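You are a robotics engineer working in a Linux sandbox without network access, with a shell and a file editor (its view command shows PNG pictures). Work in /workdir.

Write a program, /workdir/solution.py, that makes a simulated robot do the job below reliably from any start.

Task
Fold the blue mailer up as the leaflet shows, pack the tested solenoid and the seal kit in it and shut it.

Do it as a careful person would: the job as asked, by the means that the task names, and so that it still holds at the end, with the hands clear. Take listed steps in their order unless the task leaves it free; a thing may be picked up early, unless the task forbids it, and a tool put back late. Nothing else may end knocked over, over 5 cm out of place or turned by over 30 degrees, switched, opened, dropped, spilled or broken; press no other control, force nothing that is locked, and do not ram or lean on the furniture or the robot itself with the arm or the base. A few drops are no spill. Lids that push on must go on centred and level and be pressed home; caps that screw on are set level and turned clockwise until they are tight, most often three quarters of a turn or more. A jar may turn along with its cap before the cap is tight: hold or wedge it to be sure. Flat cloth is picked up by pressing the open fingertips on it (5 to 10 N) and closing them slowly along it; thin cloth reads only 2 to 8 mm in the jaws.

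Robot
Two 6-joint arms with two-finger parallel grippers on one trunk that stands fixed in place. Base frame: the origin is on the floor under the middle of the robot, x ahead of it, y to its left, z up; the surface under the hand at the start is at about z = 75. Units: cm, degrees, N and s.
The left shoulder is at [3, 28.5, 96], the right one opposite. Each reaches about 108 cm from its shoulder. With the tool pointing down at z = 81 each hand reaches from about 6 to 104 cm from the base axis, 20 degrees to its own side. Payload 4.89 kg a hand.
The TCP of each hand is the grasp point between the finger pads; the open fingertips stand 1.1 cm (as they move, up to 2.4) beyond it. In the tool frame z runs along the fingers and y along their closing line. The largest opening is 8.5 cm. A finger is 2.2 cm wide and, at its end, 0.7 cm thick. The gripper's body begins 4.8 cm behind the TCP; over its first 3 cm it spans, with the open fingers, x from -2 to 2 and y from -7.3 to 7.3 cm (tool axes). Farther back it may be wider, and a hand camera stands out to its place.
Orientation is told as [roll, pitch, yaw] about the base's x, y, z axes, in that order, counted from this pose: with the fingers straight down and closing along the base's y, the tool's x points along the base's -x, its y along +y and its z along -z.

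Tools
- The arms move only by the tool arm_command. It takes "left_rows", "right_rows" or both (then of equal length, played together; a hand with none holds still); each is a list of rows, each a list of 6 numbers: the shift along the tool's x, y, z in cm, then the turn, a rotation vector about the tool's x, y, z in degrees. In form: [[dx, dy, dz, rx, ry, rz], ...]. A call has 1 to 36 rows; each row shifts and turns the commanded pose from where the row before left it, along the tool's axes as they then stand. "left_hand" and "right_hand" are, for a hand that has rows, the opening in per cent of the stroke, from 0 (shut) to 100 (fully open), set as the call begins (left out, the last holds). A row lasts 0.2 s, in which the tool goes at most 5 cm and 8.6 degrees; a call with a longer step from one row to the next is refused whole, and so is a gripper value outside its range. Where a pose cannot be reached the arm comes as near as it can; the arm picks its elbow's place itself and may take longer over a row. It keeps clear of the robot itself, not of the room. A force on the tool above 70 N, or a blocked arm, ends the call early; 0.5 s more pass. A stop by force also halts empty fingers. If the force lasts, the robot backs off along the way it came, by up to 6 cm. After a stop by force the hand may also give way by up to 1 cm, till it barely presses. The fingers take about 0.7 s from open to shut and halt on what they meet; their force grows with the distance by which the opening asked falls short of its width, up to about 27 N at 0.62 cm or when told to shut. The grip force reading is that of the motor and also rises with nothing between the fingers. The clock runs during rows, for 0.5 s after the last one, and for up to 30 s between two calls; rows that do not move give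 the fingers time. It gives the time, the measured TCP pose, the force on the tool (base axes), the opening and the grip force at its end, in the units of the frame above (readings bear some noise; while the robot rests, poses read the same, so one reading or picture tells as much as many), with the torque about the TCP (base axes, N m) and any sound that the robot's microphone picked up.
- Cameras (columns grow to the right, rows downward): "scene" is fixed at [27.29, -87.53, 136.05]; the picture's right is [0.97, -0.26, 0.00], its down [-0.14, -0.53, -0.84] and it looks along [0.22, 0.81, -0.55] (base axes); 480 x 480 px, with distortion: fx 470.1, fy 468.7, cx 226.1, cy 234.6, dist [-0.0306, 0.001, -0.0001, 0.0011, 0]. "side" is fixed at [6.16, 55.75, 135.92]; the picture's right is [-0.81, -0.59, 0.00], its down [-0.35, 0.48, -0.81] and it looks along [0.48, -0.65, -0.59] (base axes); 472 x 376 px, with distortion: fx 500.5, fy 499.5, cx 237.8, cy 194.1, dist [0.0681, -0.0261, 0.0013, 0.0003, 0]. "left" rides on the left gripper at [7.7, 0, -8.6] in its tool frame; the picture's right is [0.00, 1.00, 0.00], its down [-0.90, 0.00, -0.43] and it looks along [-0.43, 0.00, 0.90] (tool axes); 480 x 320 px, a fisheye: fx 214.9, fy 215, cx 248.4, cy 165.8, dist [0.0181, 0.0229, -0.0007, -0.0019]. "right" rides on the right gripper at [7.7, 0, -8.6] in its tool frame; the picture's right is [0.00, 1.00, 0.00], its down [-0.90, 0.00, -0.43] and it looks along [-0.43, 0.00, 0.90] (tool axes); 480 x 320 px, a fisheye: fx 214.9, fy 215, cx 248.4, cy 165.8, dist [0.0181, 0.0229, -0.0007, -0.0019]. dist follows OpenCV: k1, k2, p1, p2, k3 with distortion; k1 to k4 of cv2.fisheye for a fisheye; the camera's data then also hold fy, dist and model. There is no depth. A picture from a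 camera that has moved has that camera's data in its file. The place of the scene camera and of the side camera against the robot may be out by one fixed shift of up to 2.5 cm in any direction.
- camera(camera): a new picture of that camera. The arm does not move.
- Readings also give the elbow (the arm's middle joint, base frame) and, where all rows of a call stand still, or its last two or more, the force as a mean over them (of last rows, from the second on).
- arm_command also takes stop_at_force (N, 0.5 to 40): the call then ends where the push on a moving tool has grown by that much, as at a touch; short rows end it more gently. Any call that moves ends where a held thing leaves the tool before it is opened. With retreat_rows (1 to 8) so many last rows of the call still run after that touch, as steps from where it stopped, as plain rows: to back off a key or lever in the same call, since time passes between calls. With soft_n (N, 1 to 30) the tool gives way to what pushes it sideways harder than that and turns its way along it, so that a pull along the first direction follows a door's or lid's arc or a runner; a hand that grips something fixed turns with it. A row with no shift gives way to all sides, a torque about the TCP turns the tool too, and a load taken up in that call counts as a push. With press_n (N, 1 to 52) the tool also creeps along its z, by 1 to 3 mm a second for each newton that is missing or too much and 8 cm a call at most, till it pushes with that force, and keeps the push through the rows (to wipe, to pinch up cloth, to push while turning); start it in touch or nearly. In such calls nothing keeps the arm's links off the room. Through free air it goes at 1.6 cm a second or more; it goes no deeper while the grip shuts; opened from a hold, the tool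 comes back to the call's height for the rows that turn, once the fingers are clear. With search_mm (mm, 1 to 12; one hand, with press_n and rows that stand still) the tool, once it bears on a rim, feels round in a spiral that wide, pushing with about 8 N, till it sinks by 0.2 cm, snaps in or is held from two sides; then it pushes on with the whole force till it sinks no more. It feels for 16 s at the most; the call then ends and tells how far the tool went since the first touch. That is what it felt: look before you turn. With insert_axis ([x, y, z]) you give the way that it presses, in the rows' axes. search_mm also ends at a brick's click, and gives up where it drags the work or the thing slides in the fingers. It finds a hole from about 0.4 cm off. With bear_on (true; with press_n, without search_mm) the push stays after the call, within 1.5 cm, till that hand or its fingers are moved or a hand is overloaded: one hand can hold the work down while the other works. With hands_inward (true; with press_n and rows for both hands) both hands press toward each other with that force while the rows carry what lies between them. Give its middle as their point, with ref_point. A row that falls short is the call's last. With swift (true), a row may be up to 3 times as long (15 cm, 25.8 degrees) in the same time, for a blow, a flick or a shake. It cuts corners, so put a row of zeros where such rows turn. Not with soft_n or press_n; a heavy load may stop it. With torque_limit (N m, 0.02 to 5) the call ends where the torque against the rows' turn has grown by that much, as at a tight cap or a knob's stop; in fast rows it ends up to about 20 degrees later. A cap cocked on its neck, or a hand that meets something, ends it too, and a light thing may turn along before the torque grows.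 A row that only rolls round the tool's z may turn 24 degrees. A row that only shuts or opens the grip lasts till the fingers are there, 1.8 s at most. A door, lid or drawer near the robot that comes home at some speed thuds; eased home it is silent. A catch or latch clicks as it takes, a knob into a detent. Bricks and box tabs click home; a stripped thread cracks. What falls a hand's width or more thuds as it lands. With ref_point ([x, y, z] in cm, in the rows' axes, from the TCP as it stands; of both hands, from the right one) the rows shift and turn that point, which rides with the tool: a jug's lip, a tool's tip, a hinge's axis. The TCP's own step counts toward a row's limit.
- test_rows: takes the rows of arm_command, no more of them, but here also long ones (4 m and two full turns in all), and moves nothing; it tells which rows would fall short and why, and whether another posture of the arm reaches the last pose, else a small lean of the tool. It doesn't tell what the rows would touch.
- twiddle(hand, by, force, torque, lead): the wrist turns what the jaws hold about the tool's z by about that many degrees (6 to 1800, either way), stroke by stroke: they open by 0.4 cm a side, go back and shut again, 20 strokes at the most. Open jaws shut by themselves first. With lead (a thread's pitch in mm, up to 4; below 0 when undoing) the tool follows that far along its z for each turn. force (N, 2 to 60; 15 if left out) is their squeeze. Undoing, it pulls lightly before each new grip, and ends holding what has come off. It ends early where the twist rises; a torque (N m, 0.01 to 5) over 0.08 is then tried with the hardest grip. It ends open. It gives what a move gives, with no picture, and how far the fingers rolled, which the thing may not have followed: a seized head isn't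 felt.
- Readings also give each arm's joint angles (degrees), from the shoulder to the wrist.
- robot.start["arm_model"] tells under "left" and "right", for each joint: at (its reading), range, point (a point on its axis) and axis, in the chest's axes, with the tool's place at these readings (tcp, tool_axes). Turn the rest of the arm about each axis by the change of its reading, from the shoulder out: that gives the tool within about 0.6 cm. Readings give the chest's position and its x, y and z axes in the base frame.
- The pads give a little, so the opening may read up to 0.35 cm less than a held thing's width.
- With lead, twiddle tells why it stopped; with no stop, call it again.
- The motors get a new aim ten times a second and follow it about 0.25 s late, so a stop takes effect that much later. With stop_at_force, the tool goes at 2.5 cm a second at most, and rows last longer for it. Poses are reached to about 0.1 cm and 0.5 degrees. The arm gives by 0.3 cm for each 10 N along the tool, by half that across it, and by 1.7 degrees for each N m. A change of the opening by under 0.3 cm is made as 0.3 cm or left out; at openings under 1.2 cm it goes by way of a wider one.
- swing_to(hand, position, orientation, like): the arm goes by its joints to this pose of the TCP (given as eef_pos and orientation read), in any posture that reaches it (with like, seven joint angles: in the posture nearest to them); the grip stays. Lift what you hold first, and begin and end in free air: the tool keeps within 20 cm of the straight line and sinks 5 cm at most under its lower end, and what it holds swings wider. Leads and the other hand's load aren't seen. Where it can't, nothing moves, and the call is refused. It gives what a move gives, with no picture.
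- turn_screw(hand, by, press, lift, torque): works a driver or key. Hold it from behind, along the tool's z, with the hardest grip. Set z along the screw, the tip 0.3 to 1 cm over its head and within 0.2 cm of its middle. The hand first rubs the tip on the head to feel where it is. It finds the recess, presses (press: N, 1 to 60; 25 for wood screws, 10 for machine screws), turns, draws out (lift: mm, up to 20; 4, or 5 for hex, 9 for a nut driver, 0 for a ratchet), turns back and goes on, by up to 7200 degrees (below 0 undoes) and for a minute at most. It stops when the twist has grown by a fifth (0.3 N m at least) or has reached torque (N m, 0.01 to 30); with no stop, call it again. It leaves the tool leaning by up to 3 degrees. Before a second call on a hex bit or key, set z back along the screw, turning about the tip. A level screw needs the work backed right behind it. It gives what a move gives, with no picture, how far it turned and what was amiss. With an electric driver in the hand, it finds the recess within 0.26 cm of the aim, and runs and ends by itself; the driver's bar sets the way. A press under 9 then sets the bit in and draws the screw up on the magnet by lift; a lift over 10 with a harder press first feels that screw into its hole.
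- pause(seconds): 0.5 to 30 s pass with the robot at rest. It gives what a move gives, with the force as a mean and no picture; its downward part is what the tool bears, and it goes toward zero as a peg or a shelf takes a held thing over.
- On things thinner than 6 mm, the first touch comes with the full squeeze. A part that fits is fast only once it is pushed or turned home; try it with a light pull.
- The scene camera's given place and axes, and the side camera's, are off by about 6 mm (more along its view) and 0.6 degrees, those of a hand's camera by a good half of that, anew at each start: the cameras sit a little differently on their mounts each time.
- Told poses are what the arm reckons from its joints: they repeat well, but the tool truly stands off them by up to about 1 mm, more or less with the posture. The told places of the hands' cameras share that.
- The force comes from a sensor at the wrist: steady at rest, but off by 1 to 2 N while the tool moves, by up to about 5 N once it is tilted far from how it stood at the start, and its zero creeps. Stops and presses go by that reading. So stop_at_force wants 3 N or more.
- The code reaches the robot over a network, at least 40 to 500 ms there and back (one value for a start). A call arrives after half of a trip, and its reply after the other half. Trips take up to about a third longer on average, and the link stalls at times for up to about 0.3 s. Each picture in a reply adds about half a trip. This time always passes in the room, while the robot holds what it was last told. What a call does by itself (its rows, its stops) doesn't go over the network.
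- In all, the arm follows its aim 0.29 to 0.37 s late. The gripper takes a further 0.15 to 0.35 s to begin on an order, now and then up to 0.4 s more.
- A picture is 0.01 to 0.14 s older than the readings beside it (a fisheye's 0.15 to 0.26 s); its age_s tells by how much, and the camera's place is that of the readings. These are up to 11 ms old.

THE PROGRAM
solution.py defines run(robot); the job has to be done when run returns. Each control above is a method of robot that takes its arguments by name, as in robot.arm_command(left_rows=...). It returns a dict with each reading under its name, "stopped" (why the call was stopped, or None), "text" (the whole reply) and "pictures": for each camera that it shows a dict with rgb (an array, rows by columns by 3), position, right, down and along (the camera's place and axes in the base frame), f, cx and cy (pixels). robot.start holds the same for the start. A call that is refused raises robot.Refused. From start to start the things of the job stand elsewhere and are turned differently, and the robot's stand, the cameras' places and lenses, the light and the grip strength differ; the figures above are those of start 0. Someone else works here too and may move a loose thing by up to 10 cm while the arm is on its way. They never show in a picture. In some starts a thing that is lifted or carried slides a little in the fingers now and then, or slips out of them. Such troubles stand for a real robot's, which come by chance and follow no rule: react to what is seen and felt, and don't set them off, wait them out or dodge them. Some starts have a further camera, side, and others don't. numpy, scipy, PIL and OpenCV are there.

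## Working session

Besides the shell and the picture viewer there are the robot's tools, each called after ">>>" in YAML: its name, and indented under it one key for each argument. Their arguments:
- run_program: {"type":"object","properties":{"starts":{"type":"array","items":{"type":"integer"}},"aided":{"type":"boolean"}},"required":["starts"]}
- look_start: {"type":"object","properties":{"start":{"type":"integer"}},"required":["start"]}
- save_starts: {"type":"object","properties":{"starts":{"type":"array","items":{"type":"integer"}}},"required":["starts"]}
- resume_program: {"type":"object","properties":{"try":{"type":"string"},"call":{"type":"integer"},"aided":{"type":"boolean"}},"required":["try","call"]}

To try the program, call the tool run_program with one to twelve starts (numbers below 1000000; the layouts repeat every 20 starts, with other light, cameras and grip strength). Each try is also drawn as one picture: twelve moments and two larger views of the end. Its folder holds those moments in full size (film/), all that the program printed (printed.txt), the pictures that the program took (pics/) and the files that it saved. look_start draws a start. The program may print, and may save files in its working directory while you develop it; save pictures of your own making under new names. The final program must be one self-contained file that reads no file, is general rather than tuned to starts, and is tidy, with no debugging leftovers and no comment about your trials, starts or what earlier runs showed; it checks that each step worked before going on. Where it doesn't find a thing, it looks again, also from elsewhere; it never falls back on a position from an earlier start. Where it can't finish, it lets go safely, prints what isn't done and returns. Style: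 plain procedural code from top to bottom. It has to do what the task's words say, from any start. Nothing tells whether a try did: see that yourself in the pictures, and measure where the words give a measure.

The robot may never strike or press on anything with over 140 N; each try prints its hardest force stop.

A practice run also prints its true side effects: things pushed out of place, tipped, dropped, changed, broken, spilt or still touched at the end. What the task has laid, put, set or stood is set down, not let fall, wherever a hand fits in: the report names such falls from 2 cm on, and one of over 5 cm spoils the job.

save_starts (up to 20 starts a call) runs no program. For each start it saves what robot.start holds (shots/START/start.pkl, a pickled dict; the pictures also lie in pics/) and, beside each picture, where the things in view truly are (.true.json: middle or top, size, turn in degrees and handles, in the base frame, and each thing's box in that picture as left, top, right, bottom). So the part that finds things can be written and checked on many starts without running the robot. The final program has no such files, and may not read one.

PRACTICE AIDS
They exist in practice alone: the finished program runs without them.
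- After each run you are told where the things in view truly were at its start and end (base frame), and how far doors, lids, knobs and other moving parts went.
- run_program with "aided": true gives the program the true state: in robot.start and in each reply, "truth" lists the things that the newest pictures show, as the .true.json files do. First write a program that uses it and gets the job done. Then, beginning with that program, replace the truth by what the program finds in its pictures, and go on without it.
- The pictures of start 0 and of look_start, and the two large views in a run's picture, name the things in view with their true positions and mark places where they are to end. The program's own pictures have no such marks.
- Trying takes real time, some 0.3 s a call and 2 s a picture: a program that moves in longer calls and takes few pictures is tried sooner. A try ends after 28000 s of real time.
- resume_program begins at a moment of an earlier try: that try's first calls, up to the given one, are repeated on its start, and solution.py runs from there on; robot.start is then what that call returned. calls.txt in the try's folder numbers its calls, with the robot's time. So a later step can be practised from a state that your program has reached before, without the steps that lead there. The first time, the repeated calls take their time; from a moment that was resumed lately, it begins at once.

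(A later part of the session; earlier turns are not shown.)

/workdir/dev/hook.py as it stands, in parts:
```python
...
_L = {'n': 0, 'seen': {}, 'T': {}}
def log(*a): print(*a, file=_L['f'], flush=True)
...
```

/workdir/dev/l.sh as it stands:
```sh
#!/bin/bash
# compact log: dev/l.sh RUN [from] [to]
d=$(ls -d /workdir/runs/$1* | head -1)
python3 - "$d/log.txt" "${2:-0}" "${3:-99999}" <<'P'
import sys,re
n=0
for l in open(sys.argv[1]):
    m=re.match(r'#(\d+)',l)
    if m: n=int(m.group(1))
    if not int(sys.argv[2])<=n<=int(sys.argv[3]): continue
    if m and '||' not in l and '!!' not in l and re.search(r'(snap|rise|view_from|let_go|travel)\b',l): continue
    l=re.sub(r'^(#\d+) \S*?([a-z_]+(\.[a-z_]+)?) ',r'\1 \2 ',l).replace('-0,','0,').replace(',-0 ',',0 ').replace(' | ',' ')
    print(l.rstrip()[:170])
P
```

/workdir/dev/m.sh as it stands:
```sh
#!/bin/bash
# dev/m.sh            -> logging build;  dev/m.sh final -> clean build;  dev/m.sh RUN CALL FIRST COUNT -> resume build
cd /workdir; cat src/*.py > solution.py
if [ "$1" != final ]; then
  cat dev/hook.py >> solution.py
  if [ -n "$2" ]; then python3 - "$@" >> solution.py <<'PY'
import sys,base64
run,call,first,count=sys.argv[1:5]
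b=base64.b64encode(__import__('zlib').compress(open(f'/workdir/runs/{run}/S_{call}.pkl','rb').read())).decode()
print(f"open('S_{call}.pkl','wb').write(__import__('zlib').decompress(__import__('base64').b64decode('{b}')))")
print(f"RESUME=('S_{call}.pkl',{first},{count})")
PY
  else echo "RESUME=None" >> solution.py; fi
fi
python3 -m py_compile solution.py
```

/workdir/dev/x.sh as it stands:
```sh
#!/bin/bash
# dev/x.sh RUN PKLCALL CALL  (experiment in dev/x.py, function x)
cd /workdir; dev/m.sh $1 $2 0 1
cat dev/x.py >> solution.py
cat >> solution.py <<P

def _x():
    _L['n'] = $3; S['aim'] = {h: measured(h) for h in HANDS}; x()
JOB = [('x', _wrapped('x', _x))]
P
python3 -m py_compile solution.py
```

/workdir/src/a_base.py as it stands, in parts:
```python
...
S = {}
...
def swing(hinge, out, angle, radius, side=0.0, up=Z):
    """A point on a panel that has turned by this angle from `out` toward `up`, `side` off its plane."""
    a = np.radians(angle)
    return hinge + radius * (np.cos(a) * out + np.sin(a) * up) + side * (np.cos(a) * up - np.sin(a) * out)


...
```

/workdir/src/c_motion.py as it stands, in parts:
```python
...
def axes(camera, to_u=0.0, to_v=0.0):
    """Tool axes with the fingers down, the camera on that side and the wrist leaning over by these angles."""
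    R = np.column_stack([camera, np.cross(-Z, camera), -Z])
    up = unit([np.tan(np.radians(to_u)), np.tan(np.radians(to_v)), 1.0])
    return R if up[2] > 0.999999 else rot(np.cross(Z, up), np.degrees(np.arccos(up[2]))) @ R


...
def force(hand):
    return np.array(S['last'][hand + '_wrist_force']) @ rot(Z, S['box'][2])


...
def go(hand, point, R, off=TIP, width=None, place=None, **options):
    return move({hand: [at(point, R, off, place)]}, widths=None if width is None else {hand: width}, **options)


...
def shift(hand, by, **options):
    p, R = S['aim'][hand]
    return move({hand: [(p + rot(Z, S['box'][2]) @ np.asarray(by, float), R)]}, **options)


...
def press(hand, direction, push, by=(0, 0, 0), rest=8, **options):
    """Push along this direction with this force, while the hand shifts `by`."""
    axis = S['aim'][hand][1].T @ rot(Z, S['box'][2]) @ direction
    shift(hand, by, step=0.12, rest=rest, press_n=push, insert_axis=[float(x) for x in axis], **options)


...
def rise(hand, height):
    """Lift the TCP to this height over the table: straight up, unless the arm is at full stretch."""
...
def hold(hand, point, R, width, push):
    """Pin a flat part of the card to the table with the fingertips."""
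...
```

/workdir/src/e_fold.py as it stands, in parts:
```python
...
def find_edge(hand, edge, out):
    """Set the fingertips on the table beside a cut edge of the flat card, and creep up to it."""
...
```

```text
truly, at the start (base frame, cm): blue mailer middle [63.0, -4.9, 75.1], turned -113.0 degrees; tested solenoid middle [54.5, 20.6, 76.2], turned 121.0 degrees; blue mailer inside top [63.4, -5.1, 75.3], turned -113.0 degrees; seal kit middle [73.2, -34.0, 75.9], turned 95.0 degrees; blue mailer right inner wall middle [55.3, -23.1, 75.1], turned to 0.0 degrees (shut 90.0, open 0.0); blue mailer left front ear middle [59.5, 9.1, 75.1], turned to -0.0 degrees (shut 90.0, open 0.0); blue mailer right wall top middle [56.7, -19.8, 75.1], turned to 0.0 degrees (shut 90.0, open 0.0); blue mailer right back ear middle [66.6, -19.0, 75.1], turned to 0.0 degrees (shut 90.0, open 0.0); blue mailer right outer wall middle [58.1, -16.5, 75.1], turned to -0.0 degrees (shut 90.0, open 0.0); blue mailer left wall top middle [69.4, 9.9, 75.1], turned to 0.0 degrees (shut 90.0, open 0.0); blue mailer left outer wall middle [68.0, 6.6, 75.1], turned to -0.0 degrees (shut 90.0, open 0.0); blue mailer left inner wall middle [70.8, 13.2, 75.1], turned to 0.0 degrees (shut 90.0, open 0.0); blue mailer front wall middle [54.9, -1.5, 75.1], turned to 0.0 degrees (shut 90.0, open 0.0); blue mailer right lid wing middle [75.1, -21.6, 75.1], turned to 0.0 degrees (shut 90.0, open 0.0); red spool middle [63.5, -55.1, 77.6], turned -90.0 degrees; blue mailer right front ear middle [50.5, -12.1, 75.1], turned to -0.0 degrees (shut 90.0, open 0.0)
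truly, at the end (base frame, cm): blue mailer middle [53.5, -6.9, 75.1], turned -90.0 degrees; tested solenoid middle [53.8, -3.3, 76.5], turned 90.0 degrees; blue mailer inside top [53.9, -6.9, 75.3], turned -90.0 degrees; seal kit middle [54.1, -9.0, 76.2], turned 0.0 degrees; blue mailer right wall top middle [53.5, -15.9, 81.6], turned to 92.7 degrees (shut 90.0, open 0.0); blue mailer left wall top middle [53.6, 2.2, 81.6], turned to 92.9 degrees (shut 90.0, open 0.0); blue mailer right lid wing middle [53.6, -15.0, 79.0], turned to 91.4 degrees (shut 90.0, open 0.0); blue mailer left lid wing middle [53.7, 1.3, 79.0], turned to 91.0 degrees (shut 90.0, open 0.0); blue mailer right back ear middle [56.6, -15.9, 78.2], turned to 89.5 degrees (shut 90.0, open 0.0); blue mailer right outer wall middle [53.5, -16.2, 78.4], turned to 89.6 degrees (shut 90.0, open 0.0); blue mailer left back ear middle [56.7, 2.1, 78.2], turned to 89.5 degrees (shut 90.0, open 0.0); blue mailer left outer wall middle [53.6, 2.5, 78.4], turned to 89.6 degrees (shut 90.0, open 0.0); blue mailer right inner wall middle [53.5, -15.5, 78.4], turned to 86.6 degrees (shut 90.0, open 0.0); blue mailer left inner wall middle [53.6, 1.8, 78.4], turned to 86.4 degrees (shut 90.0, open 0.0); blue mailer right front ear middle [50.3, -15.9, 78.3], turned to 89.5 degrees (shut 90.0, open 0.0); blue mailer left front ear middle [50.4, 2.2, 78.3], turned to 89.5 degrees (shut 90.0, open 0.0)
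truly, parts that move: blue mailer right inner wall turns from 90 (shut) to 0 (open) degrees: 0 at the start, 0 to 110.3 on the way, 86.6 at the end; blue mailer left front ear turns from 90 (shut) to 0 (open) degrees: -0 at the start, -67.8 to 171.4 on the way, 89.5 at the end; blue mailer right wall top turns from 90 (shut) to 0 (open) degrees: 0 at the start, 0 to 98.5 on the way, 92.7 at the end; blue mailer right back ear turns from 90 (shut) to 0 (open) degrees: 0 at the start, -78 to 168.7 on the way, 89.5 at the end; blue mailer right outer wall turns from 90 (shut) to 0 (open) degrees: -0 at the start, -0 to 90.4 on the way, 89.6 at the end; blue mailer left wall top turns from 90 (shut) to 0 (open) degrees: 0 at the start, -0.7 to 99.2 on the way, 92.9 at the end; blue mailer left outer wall turns from 90 (shut) to 0 (open) degrees: -0 at the start, -0.3 to 90.4 on the way, 89.6 at the end; blue mailer left inner wall turns from 90 (shut) to 0 (open) degrees: 0 at the start, 0 to 109.7 on the way, 86.4 at the end
The mailer is folded, packed and shut.

start 136: the program ran to its end; ended at 1058 s after 418 calls; force stops 0; side effects: none; picture: runs/066_start136/film.png
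truly, at the start (base frame, cm): blue mailer middle [52.5, 1.9, 75.1], turned -31.0 degrees; tested solenoid middle [47.0, 35.4, 76.2], turned -128.0 degrees; blue mailer inside top [52.7, 2.3, 75.3], turned -31.0 degrees; seal kit middle [47.2, -20.0, 75.9], turned 156.0 degrees; blue mailer right inner wall middle [69.4, -8.2, 75.1], turned to 0.0 degrees (shut 90.0, open 0.0); blue mailer right front ear middle [57.8, -11.5, 75.1], turned to -0.0 degrees (shut 90.0, open 0.0); blue mailer right wall top middle [66.4, -6.4, 75.1], turned to 0.0 degrees (shut 90.0, open 0.0); blue mailer left lid wing middle [52.4, 22.5, 75.1], turned to 0.0 degrees (shut 90.0, open 0.0); blue mailer tuck flap middle [65.8, 24.3, 75.1], turned to -0.0 degrees (shut 90.0, open 0.0); blue mailer right outer wall middle [63.3, -4.5, 75.1], turned to -0.0 degrees (shut 90.0, open 0.0); blue mailer lid middle [61.5, 17.1, 75.1], turned to -0.0 degrees (shut 90.0, open 0.0); red spool middle [53.5, -40.1, 77.6], turned -90.0 degrees; blue mailer left back ear middle [47.1, 15.4, 75.1], turned to 0.0 degrees (shut 90.0, open 0.0); blue mailer back wall middle [57.1, 9.6, 75.1], turned to -0.0 degrees (shut 90.0, open 0.0); gold spool middle [53.5, -44.7, 77.5], turned -90.0 degrees; blue mailer right back ear middle [66.8, 3.6, 75.1], turned to 0.0 degrees (shut 90.0, open 0.0)
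truly, at the end (base frame, cm): blue mailer middle [50.2, 2.0, 75.1], turned -90.0 degrees; tested solenoid middle [50.2, 5.5, 76.5], turned -90.0 degrees; blue mailer inside top [50.6, 2.0, 75.3], turned -90.0 degrees; seal kit middle [50.8, 0.0, 76.2], turned 179.0 degrees; blue mailer left wall top middle [50.3, 11.0, 81.6], turned to 92.9 degrees (shut 90.0, open 0.0); blue mailer right wall top middle [50.2, -7.0, 81.6], turned to 93.3 degrees (shut 90.0, open 0.0); blue mailer left lid wing middle [50.4, 10.1, 79.0], turned to 91.7 degrees (shut 90.0, open 0.0); blue mailer right lid wing middle [50.3, -6.1, 79.0], turned to 91.4 degrees (shut 90.0, open 0.0); blue mailer left back ear middle [53.3, 11.0, 78.2], turned to 89.5 degrees (shut 90.0, open 0.0); blue mailer right back ear middle [53.3, -7.0, 78.2], turned to 89.5 degrees (shut 90.0, open 0.0); blue mailer left outer wall middle [50.3, 11.4, 78.4], turned to 89.6 degrees (shut 90.0, open 0.0); blue mailer right outer wall middle [50.2, -7.3, 78.4], turned to 89.6 degrees (shut 90.0, open 0.0); blue mailer left inner wall middle [50.3, 10.7, 78.4], turned to 86.4 degrees (shut 90.0, open 0.0); blue mailer right inner wall middle [50.2, -6.6, 78.4], turned to 86.1 degrees (shut 90.0, open 0.0); blue mailer left front ear middle [47.1, 11.0, 78.3], turned to 89.5 degrees (shut 90.0, open 0.0); blue mailer right front ear middle [47.0, -7.0, 78.3], turned to 89.5 degrees (shut 90.0, open 0.0)
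truly, parts that move: blue mailer right inner wall turns from 90 (shut) to 0 (open) degrees: 0 at the start, 0 to 109.4 on the way, 86.1 at the end; blue mailer right front ear turns from 90 (shut) to 0 (open) degrees: -0 at the start, -76 to 171.2 on the way, 89.5 at the end; blue mailer right wall top turns from 90 (shut) to 0 (open) degrees: 0 at the start, -0.7 to 95.8 on the way, 93.3 at the end; blue mailer left lid wing turns from 90 (shut) to 0 (open) degrees: 0 at the start, -17.3 to 172 on the way, 91.7 at the end; blue mailer tuck flap turns from 90 (shut) to 0 (open) degrees: -0 at the start, -16.4 to 118.7 on the way, 88.3 at the end; blue mailer right outer wall turns from 90 (shut) to 0 (open) degrees: -0 at the start, -2.1 to 90.4 on the way, 89.6 at the end; blue mailer lid turns from 90 (shut) to 0 (open) degrees: -0 at the start, -1.5 to 91.3 on the way, 91.3 at the end; blue mailer left back ear turns from 90 (shut) to 0 (open) degrees: 0 at the start, -78.4 to 168.1 on the way, 89.5 at the end
The mailer is folded, packed and shut.

start 137: the program ran to its end; ended at 1213 s after 448 calls; force stops 0; side effects: none; picture: runs/066_start137/film.png
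truly, at the start (base frame, cm): blue mailer middle [56.6, -12.9, 75.1], turned 68.0 degrees; tested solenoid middle [43.9, 19.9, 76.2], turned -11.0 degrees; blue mailer inside top [56.2, -12.8, 75.3], turned 68.0 degrees; seal kit middle [33.1, -44.6, 75.9], turned 66.0 degrees; blue mailer right back ear middle [52.7, 1.0, 75.1], turned to 0.0 degrees (shut 90.0, open 0.0); blue mailer right wall top middle [62.6, 2.1, 75.1], turned to 0.0 degrees (shut 90.0, open 0.0); blue mailer right outer wall middle [61.2, -1.2, 75.1], turned to -0.0 degrees (shut 90.0, open 0.0); blue mailer right inner wall middle [63.9, 5.4, 75.1], turned to 0.0 degrees (shut 90.0, open 0.0); blue mailer right lid wing middle [44.1, 3.5, 75.1], turned to 0.0 degrees (shut 90.0, open 0.0); blue mailer back wall middle [48.3, -9.6, 75.1], turned to -0.0 degrees (shut 90.0, open 0.0); blue mailer right front ear middle [69.0, -5.5, 75.1], turned to -0.0 degrees (shut 90.0, open 0.0); blue mailer lid middle [40.2, -6.4, 75.1], turned to -0.0 degrees (shut 90.0, open 0.0); blue mailer front wall middle [64.8, -16.2, 75.1], turned to 0.0 degrees (shut 90.0, open 0.0); blue mailer tuck flap middle [32.4, -3.3, 75.1], turned to -0.0 degrees (shut 90.0, open 0.0); blue mailer left front ear middle [60.5, -26.8, 75.1], turned to -0.0 degrees (shut 90.0, open 0.0); leaflet middle [82.8, -15.9, 88.3], turned -94.0 degrees
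truly, at the end (base frame, cm): blue mailer middle [50.9, -7.2, 75.1], turned -89.0 degrees; tested solenoid middle [51.3, -3.8, 76.5], turned 91.0 degrees; blue mailer inside top [51.3, -7.2, 75.3], turned -89.0 degrees; seal kit middle [51.0, -9.4, 76.2], turned -179.0 degrees; blue mailer left wall top middle [50.7, 1.8, 81.6], turned to 93.0 degrees (shut 90.0, open 0.0); blue mailer right wall top middle [51.0, -16.2, 81.6], turned to 93.1 degrees (shut 90.0, open 0.0); blue mailer left lid wing middle [50.9, 1.0, 79.0], turned to 91.2 degrees (shut 90.0, open 0.0); blue mailer right lid wing middle [51.1, -15.3, 79.0], turned to 91.3 degrees (shut 90.0, open 0.0); blue mailer left back ear middle [53.8, 1.9, 78.2], turned to 89.5 degrees (shut 90.0, open 0.0); blue mailer left outer wall middle [50.7, 2.2, 78.4], turned to 89.6 degrees (shut 90.0, open 0.0); blue mailer right back ear middle [54.1, -16.2, 78.2], turned to 89.5 degrees (shut 90.0, open 0.0); blue mailer right outer wall middle [51.0, -16.5, 78.4], turned to 89.6 degrees (shut 90.0, open 0.0); blue mailer left inner wall middle [50.8, 1.5, 78.4], turned to 86.4 degrees (shut 90.0, open 0.0); blue mailer right inner wall middle [51.0, -15.8, 78.4], turned to 86.3 degrees (shut 90.0, open 0.0); blue mailer left front ear middle [47.6, 1.8, 78.3], turned to 89.6 degrees (shut 90.0, open 0.0); blue mailer right front ear middle [47.8, -16.2, 78.3], turned to 89.5 degrees (shut 90.0, open 0.0)
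truly, parts that move: blue mailer right back ear turns from 90 (shut) to 0 (open) degrees: 0 at the start, -78.7 to 168.5 on the way, 89.5 at the end; blue mailer right wall top turns from 90 (shut) to 0 (open) degrees: 0 at the start, 0 to 98.6 on the way, 93.1 at the end; blue mailer right outer wall turns from 90 (shut) to 0 (open) degrees: -0 at the start, -0.1 to 90.4 on the way, 89.6 at the end; blue mailer right inner wall turns from 90 (shut) to 0 (open) degrees: 0 at the start, 0 to 101.1 on the way, 86.3 at the end; blue mailer right lid wing turns from 90 (shut) to 0 (open) degrees: 0 at the start, -17.9 to 171.1 on the way, 91.3 at the end; blue mailer back wall turns from 90 (shut) to 0 (open) degrees: -0 at the start, -0 to 163.1 on the way, 91 at the end; blue mailer right front ear turns from 90 (shut) to 0 (open) degrees: -0 at the start, -76 to 171.9 on the way, 89.5 at the end; blue mailer lid turns from 90 (shut) to 0 (open) degrees: -0 at the start, -2.1 to 91.4 on the way, 91.3 at the end
Setback on the way to line up the blank: the mailer is caught on something
Setback on the way to pack the solenoid: the solenoid is not between the fingers
The mailer is folded, packed and shut.

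start 139: the program ran to its end; ended at 1042 s after 429 calls; force stops 0; side effects: none; picture: runs/066_start139/film.png
truly, at the start (base frame, cm): blue mailer middle [49.1, -4.4, 75.1], turned 146.0 degrees; tested solenoid middle [52.2, 22.4, 76.2], turned -106.0 degrees; blue mailer inside top [48.9, -4.7, 75.3], turned 146.0 degrees; seal kit middle [41.4, -38.7, 75.9], turned -67.0 degrees; blue mailer left lid wing middle [48.2, -25.0, 75.1], turned to 0.0 degrees (shut 90.0, open 0.0); red spool middle [43.5, -50.1, 77.6], turned -90.0 degrees; blue mailer front wall middle [54.0, 3.0, 75.1], turned to 0.0 degrees (shut 90.0, open 0.0); blue mailer left back ear middle [53.8, -18.0, 75.1], turned to 0.0 degrees (shut 90.0, open 0.0); gold spool middle [43.5, -54.7, 77.5], turned -90.0 degrees; blue mailer tuck flap middle [34.7, -26.1, 75.1], turned to -0.0 degrees (shut 90.0, open 0.0); blue spring middle [36.0, -50.1, 76.7], turned -90.0 degrees; blue mailer lid middle [39.3, -19.1, 75.1], turned to -0.0 degrees (shut 90.0, open 0.0); blue mailer left front ear middle [63.5, -3.4, 75.1], turned to -0.0 degrees (shut 90.0, open 0.0); blue mailer right front ear middle [44.4, 9.3, 75.1], turned to -0.0 degrees (shut 90.0, open 0.0); leaflet middle [84.4, -5.0, 88.3], turned -90.0 degrees; black spool middle [43.5, -59.3, 77.4], turned -90.0 degrees
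truly, at the end (base frame, cm): blue mailer middle [50.1, -6.5, 75.1], turned -90.0 degrees; tested solenoid middle [50.0, -3.0, 76.5], turned -90.0 degrees; blue mailer inside top [50.5, -6.5, 75.3], turned -90.0 degrees; seal kit middle [50.3, -8.5, 76.2], turned 1.0 degrees; blue mailer right wall top middle [50.1, -15.5, 81.6], turned to 92.9 degrees (shut 90.0, open 0.0); blue mailer left wall top middle [50.0, 2.5, 81.6], turned to 92.9 degrees (shut 90.0, open 0.0); blue mailer right lid wing middle [50.2, -14.7, 79.0], turned to 91.0 degrees (shut 90.0, open 0.0); blue mailer left lid wing middle [50.1, 1.7, 79.0], turned to 90.2 degrees (shut 90.0, open 0.0); blue mailer right back ear middle [53.2, -15.5, 78.2], turned to 89.5 degrees (shut 90.0, open 0.0); blue mailer right outer wall middle [50.1, -15.9, 78.4], turned to 89.6 degrees (shut 90.0, open 0.0); blue mailer left back ear middle [53.1, 2.5, 78.2], turned to 89.5 degrees (shut 90.0, open 0.0); blue mailer left outer wall middle [50.0, 2.8, 78.4], turned to 89.6 degrees (shut 90.0, open 0.0); blue mailer right inner wall middle [50.1, -15.2, 78.4], turned to 86.5 degrees (shut 90.0, open 0.0); blue mailer left inner wall middle [50.0, 2.1, 78.4], turned to 86.5 degrees (shut 90.0, open 0.0); blue mailer right front ear middle [46.9, -15.6, 78.3], turned to 89.5 degrees (shut 90.0, open 0.0); blue mailer left front ear middle [46.8, 2.5, 78.3], turned to 89.5 degrees (shut 90.0, open 0.0)
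truly, parts that move: blue mailer left lid wing turns from 90 (shut) to 0 (open) degrees: 0 at the start, -17.6 to 170.3 on the way, 90.2 at the end; blue mailer front wall turns from 90 (shut) to 0 (open) degrees: 0 at the start, 0 to 160.1 on the way, 89.3 at the end; blue mailer left back ear turns from 90 (shut) to 0 (open) degrees: 0 at the start, -76.5 to 167.9 on the way, 89.5 at the end; blue mailer tuck flap turns from 90 (shut) to 0 (open) degrees: -0 at the start, -15.8 to 118.3 on the way, 88.3 at the end; blue mailer lid turns from 90 (shut) to 0 (open) degrees: -0 at the start, -1.4 to 91.3 on the way, 91.3 at the end; blue mailer left front ear turns from 90 (shut) to 0 (open) degrees: -0 at the start, -66.3 to 172 on the way, 89.5 at the end; blue mailer right front ear turns from 90 (shut) to 0 (open) degrees: -0 at the start, -74.5 to 170.5 on the way, 89.5 at the end; blue mailer back wall turns from 90 (shut) to 0 (open) degrees: -0 at the start, -0 to 163.1 on the way, 91.1 at the end
Setback on the way to line up the blank: stopped in row 18 (right hand): the held thing left the tool; the commanded pose is now the measured one
The mailer is folded, packed and shut.
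```

```bash
cd /workdir; grep -B4 "passed its limit at 70$\|passed its limit at 70 |" runs/066_start122/log.txt | cut -c1-150; grep -A1 "bear.press | r" runs/066_start122/log.txt | cut -c1-100; echo; n=$(grep -B1 SETBACK runs/066_start139/log.txt | head -1 | grep -o '^#[0-9]*' | tr -d '#'); dev/l.sh 066_start139 $((n-6)) $((n+28)) | cut -c1-140
```

```text
#139 front_wall.pry.find_edge | l -2.5,-13.9,-0.0 F-2,1,0
#140 front_wall.pry.find_edge.feel | l -2.5,-13.1,0.1 F-1,-1,0 touch
#141 front_wall.pry | l -2.5,-13.1,0.0 F-1,-10,2
#142 front_wall.pry | l -2.5,-13.1,0.0 F-0,-16,4
#143 front_wall.pry.press | l -2.6,-13.0,0.2 F-1,-0,0 | (r 1.0,2.7,0.6 F-1,-2,6) !!STOP stopped in row 5 (right hand): the force on the tool passed it
--
#162 front_wall.pry.find_edge | l -2.5,-13.9,0.0 F-1,-0,0
#163 front_wall.pry.find_edge.feel | l -2.5,-13.2,0.0 F-0,-0,0 touch
#164 front_wall.pry | l -2.5,-13.2,0.0 F-0,-9,0
#165 front_wall.pry | l -2.5,-13.1,0.0 F-0,-15,3
#166 front_wall.pry.press | l -2.5,-13.1,0.0 F-0,0,0 | (r 0.9,2.6,0.5 F-1,-2,6) !!STOP stopped in row 3 (right hand): the force on the tool passed its
#68 back_wall.carry_lid_over.hold.bear.press | r 0.9,-0.8,-0.9 F6,-4,35
#69 back_wall.carry_lid_over.pry.find_edge | l -1.5,30.7,10.0 F-1,-1,-0
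--
#96 back_wall.carry_lid_over.hold_side.hold.bear.press | r 17.7,0.0,-0.8 F-1,-5,26
#97 back_wall.carry_lid_over | l -0.0,-8.6,13.8 F-0,3,2 w0.26 || BW=134 LID=6 TF=-15
--
#134 front_wall.hold.bear.press | r 1.0,2.6,0.4 F2,-6,32
#135 front_wall.press | r 1.0,2.6,0.4 F0,5,32
--
#157 front_wall.hold.bear.press | r 1.0,2.6,0.4 F2,-5,31
#158 front_wall.press | r 1.0,2.6,0.4 F2,4,32
--
#180 front_wall.hold.bear.press | r 1.0,2.7,0.4 F5,-7,31
#181 front_wall.press | r 1.0,2.7,0.4 F3,6,32

#37 make_room.pick r -12.9,33.0,5.9 F0,0,1 w8.05
#38 pick.approach r -13.0,33.0,0.2 F0,0,1 w8.0
#39 pick.grip r -12.9,33.0,0.2 F0,0,1 w4.71
#40 make_room.pick r -13.0,33.0,1.9 F0,0,0 w4.71 || kit[41.5,-38.7,77.6]-66
#41 make_room.carry r -13.0,33.0,9.8 F0,0,0 w4.71 || kit[41.4,-38.6,85.4]-66
#42 make_room.carry r -30.3,37.8,9.7 F0,0,0 w4.71 || kit[53.1,-52.5,85.4]0
#43 make_room.set_down r -30.3,37.8,3.0 F-1,0,0 w3.61 !!STOP stopped in row 18 (right hand): the held thing left the tool; the commanded || 
  !!SETBACK stopped in row 18 (right hand): the held thing left the tool; the commanded pose is now the measured one
#44 withdraw.grip l 4.6,-31.5,27.6 F0,0,0 w5.24
#45 back_off.withdraw l 6.1,-30.5,37.4 F0,0,0 w5.24
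#47 back_off.withdraw
#48 back_off.withdraw r -28.8,38.7,12.9 F0,0,-0
#50 back_off.withdraw
== line up the blank 50
  @@ mailer [ 49.05  -4.32 146.35] err [-0.05  0.08  0.35] mech [-0.06  0.11  0.34]  0.972
  @@ mailer [ 49.05  -4.32 146.36] err [-0.05  0.08  0.36] mech [-0.05  0.08  0.35]  0.972
#54 line_up.slide l 16.1,-7.0,10.0 F0,0,0 r -16.0,7.0,10.1 F0,1,0
#55 line_up.slide l 16.0,-7.0,0.8 F0,0,0
#56 slide.feel l 16.0,-7.0,0.0 F0,0,1 touch
#57 line_up.slide r -16.1,7.0,0.7 F0,1,1
#58 slide.feel r -16.1,7.0,-0.0 F0,0,1 touch
#59 line_up.slide l 21.6,5.2,0.1 F0,0,0 r -11.5,7.9,-0.0 F0,1,1 || box[41.2,-6.9,75.2]164
#60 line_up.slide l 19.6,10.1,0.1 F0,0,0 r -12.4,1.0,-0.0 F-1,1,0 || box[42.9,-6.9,75.2]-175
#61 line_up.slide l 15.8,-6.9,10.0 F0,0,0 r -15.7,6.8,10.0 F0,1,0
  @@ mailer [  42.86   -6.85 -175.07] err [-0.04  0.05 -0.07] mech [ 0.01 -0.1  -0.37]  0.974
  @@ mailer [  42.87   -6.85 -175.08] err [-0.03  0.05 -0.08] mech [-0.04  0.05 -0.07]  0.974
#67 line_up.slide l -16.1,-7.0,10.0 F0,0,0 r 16.1,7.0,10.1 F0,1,1
#68 line_up.slide l -16.2,-7.0,0.7 F0,0,1
#69 slide.feel l -16.2,-7.0,0.1 F0,0,1 touch
#70 line_up.slide r 16.2,7.0,0.7 F0,0,1
#71 slide.feel r 16.1,7.0,-0.0 F0,0,1 touch
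```

```bash
cd /workdir; grep "== fold the front\|@@ mailer" runs/066_start122/log.txt | sed -n '/front/,+3p' | head -5 | cut -c1-100; sed -n '/^#12[89]\|^#13[01]/p' runs/066_start122/log.txt | cut -c1-100; ls runs/066_start122/*.pkl | tr '\n' ' '
```

```text
== fold the front wall up 117
  @@ mailer [ 33.88   2.06 -89.75] err [-0.02 -0.04  0.25] mech [ 0.09 -0.05  0.07] f-8 b95 0.947
  @@ mailer [ 49.62   2.34 -88.95] err [-0.18  0.04  0.05] mech [ 0.2 -0.3 -1. ] b84 0.953
== fold the front wall up 149
== fold the front wall up 172
#128 front_wall.push_back.look.view_from.snap
#129 front_wall.push_back.look.view_from.snap
#130 front_wall.travel | r 1.0,-5.0,6.0 F-0,-0,1
#131 front_wall.hold.travel | r 1.0,2.6,6.0 F-0,-1,1
runs/066_start122/S_0.pkl runs/066_start122/S_11.pkl runs/066_start122/S_117.pkl runs/066_start122/S_149.pkl runs/066_start122/S_172.pkl runs/066_start122/S_216.pkl runs/066_start122/S_265.pkl runs/066_start122/S_367.pkl runs/066_start122/S_389.pkl runs/066_start122/S_411.pkl runs/066_start122/S_437.pkl runs/066_start122/S_64.pkl 
```

```bash
cd /workdir; cat > dev/x.py <<'E'
def x():
    variants={'A':((1,2.6),(20,-10),32,0.4),'B':((1,2.2),(20,0),32,0.25),'C':((1,2.6),(20,-10),24,0.3)}
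    res={k:[] for k in variants}
    for t in range(9):
        for k,(pt,lean,push,br) in variants.items():
            m=_L['T']['blue mailer']; S['box']=np.array([*m['centre'][:2],m['yaw']],float)
            log('--',k,t)
            try:
                hold('right',pt,axes(-V,*lean),0,push)
                press('right',-Z,push,-br*V,rest=3,bear_on=True)
                out=-V
                find_edge('left',np.array([-2.5,-12.3,0]),out)
                for _ in range(6):
                    if force('left')@out>14: break
                    shift('left',-0.3*out,step=0.1,rest=2)
                press('left',-swing(np.zeros(3),out,5,1),17,swing(np.zeros(3),out,95,1.13),rest=0)
                res[k].append('.')
            except Setback as e:
                res[k].append('X' if 'limit' in str(e) else '?')
            try:
                shift('left',-1.5*V+0.3*Z,step=0.3); rise('left',9); shift('right',3*Z)
            except Setback as e: log(e)
    print({k:''.join(v) for k,v in res.items()})
E
dev/x.sh 066_start122 117 131
```

```text
(no output)
```

>>> resume_program:
  try: "066_start122"
  call: 131
  aided: true

```text
start 122: the program ran to its end; ended at 1384 s after 422 calls; force stops 9, the hardest at 70 N; side effects: none; picture: runs/067_start122/film.png
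truly, at the start (base frame, cm): blue mailer middle [42.0, 6.9, 75.1], turned -91.0 degrees; tested solenoid middle [53.3, 23.4, 76.2], turned -97.0 degrees; blue mailer inside top [42.4, 6.9, 75.3], turned -91.0 degrees; seal kit middle [46.3, -26.9, 75.9], turned 48.0 degrees; blue mailer right back ear middle [50.6, -4.8, 75.1], turned to 0.0 degrees (shut 90.0, open 0.0); blue mailer right lid wing middle [59.5, -4.1, 75.1], turned to 0.0 degrees (shut 90.0, open 0.0); blue mailer right inner wall middle [41.6, -12.8, 75.1], turned to 0.0 degrees (shut 90.0, open 0.0); blue mailer right wall top middle [41.7, -9.3, 75.1], turned to 0.0 degrees (shut 90.0, open 0.0); blue mailer right outer wall middle [41.8, -5.7, 75.1], turned to -0.0 degrees (shut 90.0, open 0.0); blue mailer left inner wall middle [42.5, 26.6, 75.1], turned to 0.0 degrees (shut 90.0, open 0.0); blue mailer left back ear middle [51.1, 18.2, 75.1], turned to 0.0 degrees (shut 90.0, open 0.0); blue mailer left wall top middle [42.4, 23.1, 75.1], turned to 0.0 degrees (shut 90.0, open 0.0); blue mailer left lid wing middle [59.9, 17.1, 75.1], turned to 0.0 degrees (shut 90.0, open 0.0); blue mailer back wall middle [51.0, 6.7, 75.1], turned to -0.0 degrees (shut 90.0, open 0.0); blue mailer lid middle [59.7, 6.5, 75.1], turned to -0.0 degrees (shut 90.0, open 0.0); blue mailer left outer wall middle [42.3, 19.5, 75.1], turned to -0.0 degrees (shut 90.0, open 0.0)
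truly, at the end (base frame, cm): blue mailer middle [59.8, -0.7, 75.1], turned -111.0 degrees; tested solenoid middle [62.6, 33.0, 76.2], turned -90.0 degrees; blue mailer inside top [60.1, -0.8, 75.3], turned -111.0 degrees; seal kit middle [62.4, -29.5, 75.9], turned 0.0 degrees; blue mailer back wall middle [65.6, -3.0, 78.4], turned to 79.6 degrees (shut 90.0, open 0.0); blue mailer lid middle [67.1, -3.5, 86.9], turned to -0.7 degrees (shut 90.0, open 0.0); blue mailer front wall middle [51.5, 2.5, 75.2], turned to 0.2 degrees (shut 90.0, open 0.0); blue mailer right back ear middle [62.6, -13.8, 78.0], turned to -29.6 degrees (shut 90.0, open 0.0); blue mailer right outer wall middle [55.2, -12.4, 75.2], turned to 0.4 degrees (shut 90.0, open 0.0); blue mailer right lid wing middle [63.3, -13.4, 87.0], turned to 0.0 degrees (shut 90.0, open 0.0); blue mailer left front ear middle [55.8, 13.2, 75.2], turned to 0.3 degrees (shut 90.0, open 0.0); blue mailer left back ear middle [70.8, 7.0, 78.0], turned to -29.9 degrees (shut 90.0, open 0.0); blue mailer left lid wing middle [71.0, 6.3, 87.0], turned to 0.0 degrees (shut 90.0, open 0.0); blue mailer left outer wall middle [64.3, 11.1, 75.2], turned to 0.3 degrees (shut 90.0, open 0.0); blue mailer right front ear middle [47.4, -8.2, 75.2], turned to 1.3 degrees (shut 90.0, open 0.0); blue mailer right wall top middle [53.9, -15.8, 75.2], turned to -0.3 degrees (shut 90.0, open 0.0)
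truly, parts that move: blue mailer right back ear turns from 90 (shut) to 0 (open) degrees: 0 at the start, -77.9 to 0 on the way, -29.6 at the end; blue mailer right lid wing turns from 90 (shut) to 0 (open) degrees: 0 at the start, 0 to 0.1 on the way, 0 at the end; blue mailer right inner wall turns from 90 (shut) to 0 (open) degrees: 0 at the start, 0 to 0.8 on the way, 0.5 at the end; blue mailer right wall top turns from 90 (shut) to 0 (open) degrees: 0 at the start, -0.7 to 0 on the way, -0.3 at the end; blue mailer right outer wall turns from 90 (shut) to 0 (open) degrees: -0 at the start, -0.3 to 0.8 on the way, 0.4 at the end; blue mailer left inner wall turns from 90 (shut) to 0 (open) degrees: 0 at the start, 0 to 0 on the way, -0 at the end; blue mailer left back ear turns from 90 (shut) to 0 (open) degrees: 0 at the start, -77.9 to 0 on the way, -29.9 at the end; blue mailer left wall top turns from 90 (shut) to 0 (open) degrees: 0 at the start, 0 to 0.5 on the way, 0.5 at the end
{'A': '......X.X', 'B': '.X...XXX.', 'C': '...X.??XX'}
The mailer is folded, packed and shut.
```

```bash
cd /workdir; python3 - <<'E'
import re
L=open('runs/067_start122/log.txt').read().split('\n-- ')[1:]
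for b in L:
    ls=b.split('\n')
    hb=[l for l in ls if 'x.press | r' in l]
    last=[l for l in ls if 'STOP' in l] or [l for l in ls if 'x.press | l' in l]
    box=re.findall(r'box\[.*?\]-?\d+',b)
    print(ls[0],'|',hb[0].split('| ')[1][:26] if hb else '', '|',re.sub(r'^#\d+ _x.x','',last[0])[:100].replace('!!STOP stopped in','').replace('the force on the tool','') if last else '',box[-1:] )
E
```

```text
A 0 | r 1.1,2.6,0.4 F2,4,32 | .press | l -2.7,-13.0,0.9 F-2,-15,-1 || FW=8 ['box[49.8,2.3,75.2]-89']
B 0 | r 1.0,2.2,0.3 F0,1,31 | .press | l -2.7,-12.5,0.9 F-4,-17,-0 || FW=8 ['box[50.4,2.2,75.1]-90']
C 0 | r 1.0,2.6,0.4 F0,6,25 | .press | l -2.7,-12.9,0.9 F-6,-15,-0 || FW=8 []
A 1 | r 1.1,2.6,0.4 F1,4,32 | .press | l -2.6,-13.0,0.9 F-3,-14,-1 || FW=8 []
B 1 | r 1.1,2.2,0.3 F4,-2,33 |  | l -2.6,-12.7,-0.0 F-1,0,-0 | (r 1.0,2.4,0.4 F0,-2,8)  row 5 (right hand): the fo ['box[51.1,2.1,75.1]-91']
C 1 | r 1.0,2.7,0.4 F1,4,25 | .press | l -2.7,-11.9,0.9 F-3,-15,-1 || FW=8 box[52.3,1.8,75.1]-94 ['box[52.3,1.8,75.1]-94']
A 2 | r 1.0,2.6,0.4 F-0,5,31 | .press | l -2.6,-12.8,1.0 F-5,-14,-1 || FW=8 []
B 2 | r 1.0,2.2,0.2 F7,-0,32 | .press | l -2.6,-12.5,1.0 F-5,-16,0 || FW=8 ['box[52.9,1.8,75.1]-95']
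C 2 | r 0.9,2.6,0.4 F-1,4,25 | .press | l -2.6,-12.2,0.9 F-5,-16,-0 || FW=8 ['box[53.6,1.6,75.1]-96']
A 3 | r 0.7,2.6,0.4 F-6,7,32 | .press | l -2.6,-12.9,0.9 F-3,-15,-1 || FW=7 []
B 3 | r 1.1,2.2,0.2 F6,1,30 | .press | l -2.6,-12.5,0.9 F-4,-16,-1 || FW=8 box[54.3,1.3,75.1]-98 ['box[54.3,1.3,75.1]-98']
C 3 | r 1.1,2.7,0.4 F0,3,25 |  | l -2.6,-12.8,0.0 F-1,0,-1 | (r 0.9,2.6,0.5 F-1,-2,5)  row 5 (right hand): the fo ['box[54.7,1.2,75.1]-100']
A 4 | r 1.0,2.6,0.4 F2,7,31 | .press | l -2.6,-12.7,1.0 F-5,-16,-0 || FW=8 box[55.1,1.1,75.1]-100 ['box[55.1,1.1,75.1]-100']
B 4 | r 0.9,2.1,0.2 F-1,-0,31 | .press | l -2.6,-12.7,0.9 F-4,-17,-0 || FW=8 ['box[55.4,1.0,75.1]-101']
C 4 | r 0.9,2.6,0.4 F-2,3,26 | .press | l -2.6,-12.1,0.9 F-6,-14,0 || FW=8 box[56.3,0.8,75.1]-103 ['box[56.3,0.8,75.1]-103']
A 5 | r 1.1,2.6,0.4 F2,5,32 | .press | l -2.7,-12.8,0.9 F-3,-15,-0 || FW=8 box[56.6,0.7,75.1]-104 ['box[56.6,0.7,75.1]-104']
B 5 | r 0.8,2.3,0.2 F-4,0,32 | .press | l -2.6,-12.9,0.4 F-1,0,0 | (r 1.0,2.5,0.3 F-1,-3,8)  row 8 (right hand): t ['box[57.1,0.5,75.1]-104']
C 5 |  |  []
A 6 | r 1.0,2.6,0.4 F2,6,30 | .press | l -2.5,-13.1,0.0 F0,1,1 | (r 0.9,2.5,0.5 F-1,-2,5)  row 3 (right hand): th []
B 6 | r 0.8,2.3,0.2 F-8,-0,32 w0 |  | l -2.6,-12.8,0.0 F-1,1,-0 | (r 0.9,2.4,0.4 F-1,-2,4)  row 4 (right hand): the fo ['box[57.9,0.2,75.1]-106']
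C 6 |  |  []
A 7 | r 1.1,2.6,0.4 F3,5,35 | .press | l -2.6,-12.9,0.9 F-5,-16,-1 || FW=8 []
B 7 |  | .hold.bear.press | (l -2.3,-14.0,6.6 F-0,0,-0) | r 1.1,2.2,0.3 F-1,-0,6  row 9 (rig []
C 7 | r 1.1,2.6,0.4 F0,4,24 |  | l -2.5,-12.8,0.0 F-1,0,-0 | (r 1.0,2.5,0.5 F-0,-1,6)  row 5 (right hand): the fo ['box[58.2,0.2,75.1]-107']
A 8 | r 1.0,2.6,0.4 F-0,7,32 | .press | l -2.7,-12.9,0.2 F-0,1,-0 | (r 1.0,2.5,0.5 F-1,-2,5)  row 5 (right hand):  ['box[58.8,-0.1,75.1]-109']
B 8 | r 0.9,2.3,0.2 F0,-1,32 | .press | l -2.6,-12.8,0.9 F-3,-15,-1 || FW=8 box[59.1,-0.2,75.1]-110 ['box[59.1,-0.2,75.1]-110']
C 8 | r 1.1,2.6,0.4 F2,4,24 | .press | l -2.5,-12.5,0.0 F0,1,2 | (r 0.9,2.6,0.5 F-1,-2,4)  row 3 (right hand): th ['box[59.7,-0.7,75.1]-111']
```

```bash
cd /workdir; cat > dev/x.py <<'E'
def x():
    variants={'D':((-1.5,-1.0),0),'H':((-1.5,-1.3),3)}
    res={k:[] for k in variants}
    m=_L['T']['blue mailer']; S['box']=np.array([*m['centre'][:2],m['yaw']],float)
    go('right',[1,-6,7],axes(-V,20,-10)); go('right',[1,-6,7],axes(U,20,0))
    for t in range(12):
        for k,(pt,w) in variants.items():
            m=_L['T']['blue mailer']; S['box']=np.array([*m['centre'][:2],m['yaw']],float)
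            log('--',k,t)
            try:
                hold('right',pt,axes(U,20,0),w,32)
                press('right',-Z,32,-0.3*V,rest=3,bear_on=True)
                out=-V
                find_edge('left',np.array([-2.5,-12.3,0]),out)
                for _ in range(6):
                    if force('left')@out>14: break
                    shift('left',-0.3*out,step=0.1,rest=2)
                press('left',-swing(np.zeros(3),out,5,1),17,swing(np.zeros(3),out,95,1.13),rest=0)
                res[k].append('.')
            except Setback as e:
                log(e); res[k].append('X' if 'limit' in str(e) else '?')
            try:
                shift('left',-1.5*V+0.3*Z,step=0.3); rise('left',9); shift('right',3*Z)
            except Setback as e: log(e)
    print({k:''.join(v) for k,v in res.items()})
E
dev/x.sh 066_start122 117 131
```

```text
(no output)
```

>>> resume_program:
  try: "066_start122"
  call: 131
  aided: true

```text
start 122: the program ran to its end; ended at 1200 s after 407 calls; force stops 5, the hardest at 70 N; side effects: none; picture: runs/068_start122/film.png
truly, at the start (base frame, cm): blue mailer middle [42.0, 6.9, 75.1], turned -91.0 degrees; tested solenoid middle [53.3, 23.4, 76.2], turned -97.0 degrees; blue mailer inside top [42.4, 6.9, 75.3], turned -91.0 degrees; seal kit middle [46.3, -26.9, 75.9], turned 48.0 degrees; blue mailer right back ear middle [50.6, -4.8, 75.1], turned to 0.0 degrees (shut 90.0, open 0.0); blue mailer right lid wing middle [59.5, -4.1, 75.1], turned to 0.0 degrees (shut 90.0, open 0.0); blue mailer right inner wall middle [41.6, -12.8, 75.1], turned to 0.0 degrees (shut 90.0, open 0.0); blue mailer right wall top middle [41.7, -9.3, 75.1], turned to 0.0 degrees (shut 90.0, open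 0.0); blue mailer right outer wall middle [41.8, -5.7, 75.1], turned to -0.0 degrees (shut 90.0, open 0.0); blue mailer left inner wall middle [42.5, 26.6, 75.1], turned to 0.0 degrees (shut 90.0, open 0.0); blue mailer left back ear middle [51.1, 18.2, 75.1], turned to 0.0 degrees (shut 90.0, open 0.0); blue mailer left wall top middle [42.4, 23.1, 75.1], turned to 0.0 degrees (shut 90.0, open 0.0); blue mailer left lid wing middle [59.9, 17.1, 75.1], turned to 0.0 degrees (shut 90.0, open 0.0); blue mailer back wall middle [51.0, 6.7, 75.1], turned to -0.0 degrees (shut 90.0, open 0.0); blue mailer lid middle [59.7, 6.5, 75.1], turned to -0.0 degrees (shut 90.0, open 0.0); blue mailer left outer wall middle [42.3, 19.5, 75.1], turned to -0.0 degrees (shut 90.0, open 0.0)
truly, at the end (base frame, cm): blue mailer middle [57.0, 2.1, 75.1], turned -100.0 degrees; tested solenoid middle [62.6, 33.0, 76.2], turned -90.0 degrees; blue mailer inside top [57.4, 2.1, 75.3], turned -100.0 degrees; seal kit middle [62.4, -29.5, 75.9], turned 0.0 degrees; blue mailer back wall middle [62.9, 1.1, 78.4], turned to 83.5 degrees (shut 90.0, open 0.0); blue mailer front wall middle [48.2, 3.6, 75.2], turned to 0.0 degrees (shut 90.0, open 0.0); blue mailer lid middle [63.9, 1.0, 87.1], turned to 0.2 degrees (shut 90.0, open 0.0); blue mailer left outer wall middle [59.1, 14.6, 75.2], turned to 0.1 degrees (shut 90.0, open 0.0); blue mailer left front ear middle [50.3, 14.9, 75.2], turned to 0.6 degrees (shut 90.0, open 0.0); blue mailer left back ear middle [66.2, 11.7, 78.1], turned to -37.3 degrees (shut 90.0, open 0.0); blue mailer right outer wall middle [54.9, -10.3, 75.2], turned to 0.5 degrees (shut 90.0, open 0.0); blue mailer left lid wing middle [65.7, 11.4, 87.1], turned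 to 0.0 degrees (shut 90.0, open 0.0); blue mailer right front ear middle [46.4, -7.7, 75.2], turned to 1.3 degrees (shut 90.0, open 0.0); blue mailer right back ear middle [62.6, -9.9, 78.1], turned to -37.4 degrees (shut 90.0, open 0.0); blue mailer left wall top middle [59.7, 18.1, 75.2], turned to -0.1 degrees (shut 90.0, open 0.0); blue mailer right lid wing middle [62.1, -9.5, 87.1], turned to 0.0 degrees (shut 90.0, open 0.0)
truly, parts that move: blue mailer right back ear turns from 90 (shut) to 0 (open) degrees: 0 at the start, -38.1 to 0 on the way, -37.4 at the end; blue mailer right lid wing turns from 90 (shut) to 0 (open) degrees: 0 at the start, 0 to 0.1 on the way, 0 at the end; blue mailer right inner wall turns from 90 (shut) to 0 (open) degrees: 0 at the start, 0 to 0 on the way, 0 at the end; blue mailer right wall top turns from 90 (shut) to 0 (open) degrees: 0 at the start, -0.4 to 0 on the way, -0.4 at the end; blue mailer right outer wall turns from 90 (shut) to 0 (open) degrees: -0 at the start, -0 to 0.8 on the way, 0.5 at the end; blue mailer left inner wall turns from 90 (shut) to 0 (open) degrees: 0 at the start, 0 to 0 on the way, 0 at the end; blue mailer left back ear turns from 90 (shut) to 0 (open) degrees: 0 at the start, -38.1 to 0 on the way, -37.3 at the end; blue mailer left wall top turns from 90 (shut) to 0 (open) degrees: 0 at the start, -0.1 to 0.5 on the way, -0.1 at the end
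{'D': 'XX.........X', 'H': 'X.........X.'}
The mailer is folded, packed and shut.
```

```bash
cd /workdir; python3 - <<'E'
import re
L=open('runs/068_start122/log.txt').read().split('\n-- ')[1:]
for b in L[::3]:
    ls=b.split('\n')
    hb=[l for l in ls if 'x.press | r' in l]
    last=[l for l in ls if 'STOP' in l and 'held' not in l] or [l for l in ls if 'x.press | l' in l]
    box=re.findall(r'box\[.*?\]-?\d+',b)
    print(ls[0],'|',hb[0].split('| ')[1][:32] if hb else '', '|',re.sub(r'^#\d+ _x.x','',last[0])[:50] if last else '',box[-1:],re.findall('BW=\d+',b) )
E
```

```text
D 0 | r -1.5,-1.0,0.6 F1,-0,33 |  | l -2.5,-13.2,0.0 F-1,-1,-0 | (r -1.5,-0.9,0.6 F [] []
H 1 | r -1.6,-1.4,0.5 F2,1,31 w3.17 | .press | l -2.6,-12.8,0.9 F-3,-16,-0 || FW=7 box[5 ['box[51.2,2.4,75.1]-91'] []
D 3 | r -1.5,-1.0,0.5 F3,-2,33 | .press | l -2.6,-12.8,0.9 F-2,-16,-1 || FW=8 [] []
H 4 | r -1.5,-1.3,0.5 F-0,-0,32 w3.17 | .press | l -2.6,-12.8,0.9 F-3,-15,0 || FW=7 ['box[52.8,2.4,75.1]-93'] []
D 6 | r -1.5,-1.0,0.6 F4,1,32 | .press | l -2.6,-13.0,0.9 F-1,-17,-1 || FW=8 [] []
H 7 | r -1.5,-1.4,0.5 F2,-1,32 w3.14 | .press | l -2.6,-12.7,1.0 F-2,-16,-1 || FW=8 ['box[54.2,2.2,75.1]-96'] []
D 9 | r -1.5,-1.1,0.6 F2,-1,32 | .press | l -2.6,-12.8,0.9 F-3,-17,0 || FW=8 box[55 ['box[55.1,2.2,75.1]-97'] []
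H 10 | r -1.5,-1.3,0.5 F2,-0,31 w3.17 |  | l -2.5,-12.9,0.0 F-0,1,1 | (r -1.5,-1.2,0.6 F-0 ['box[56.1,2.1,75.1]-99'] []<stdin>:8: SyntaxWarning: invalid escape sequence '\d'
```

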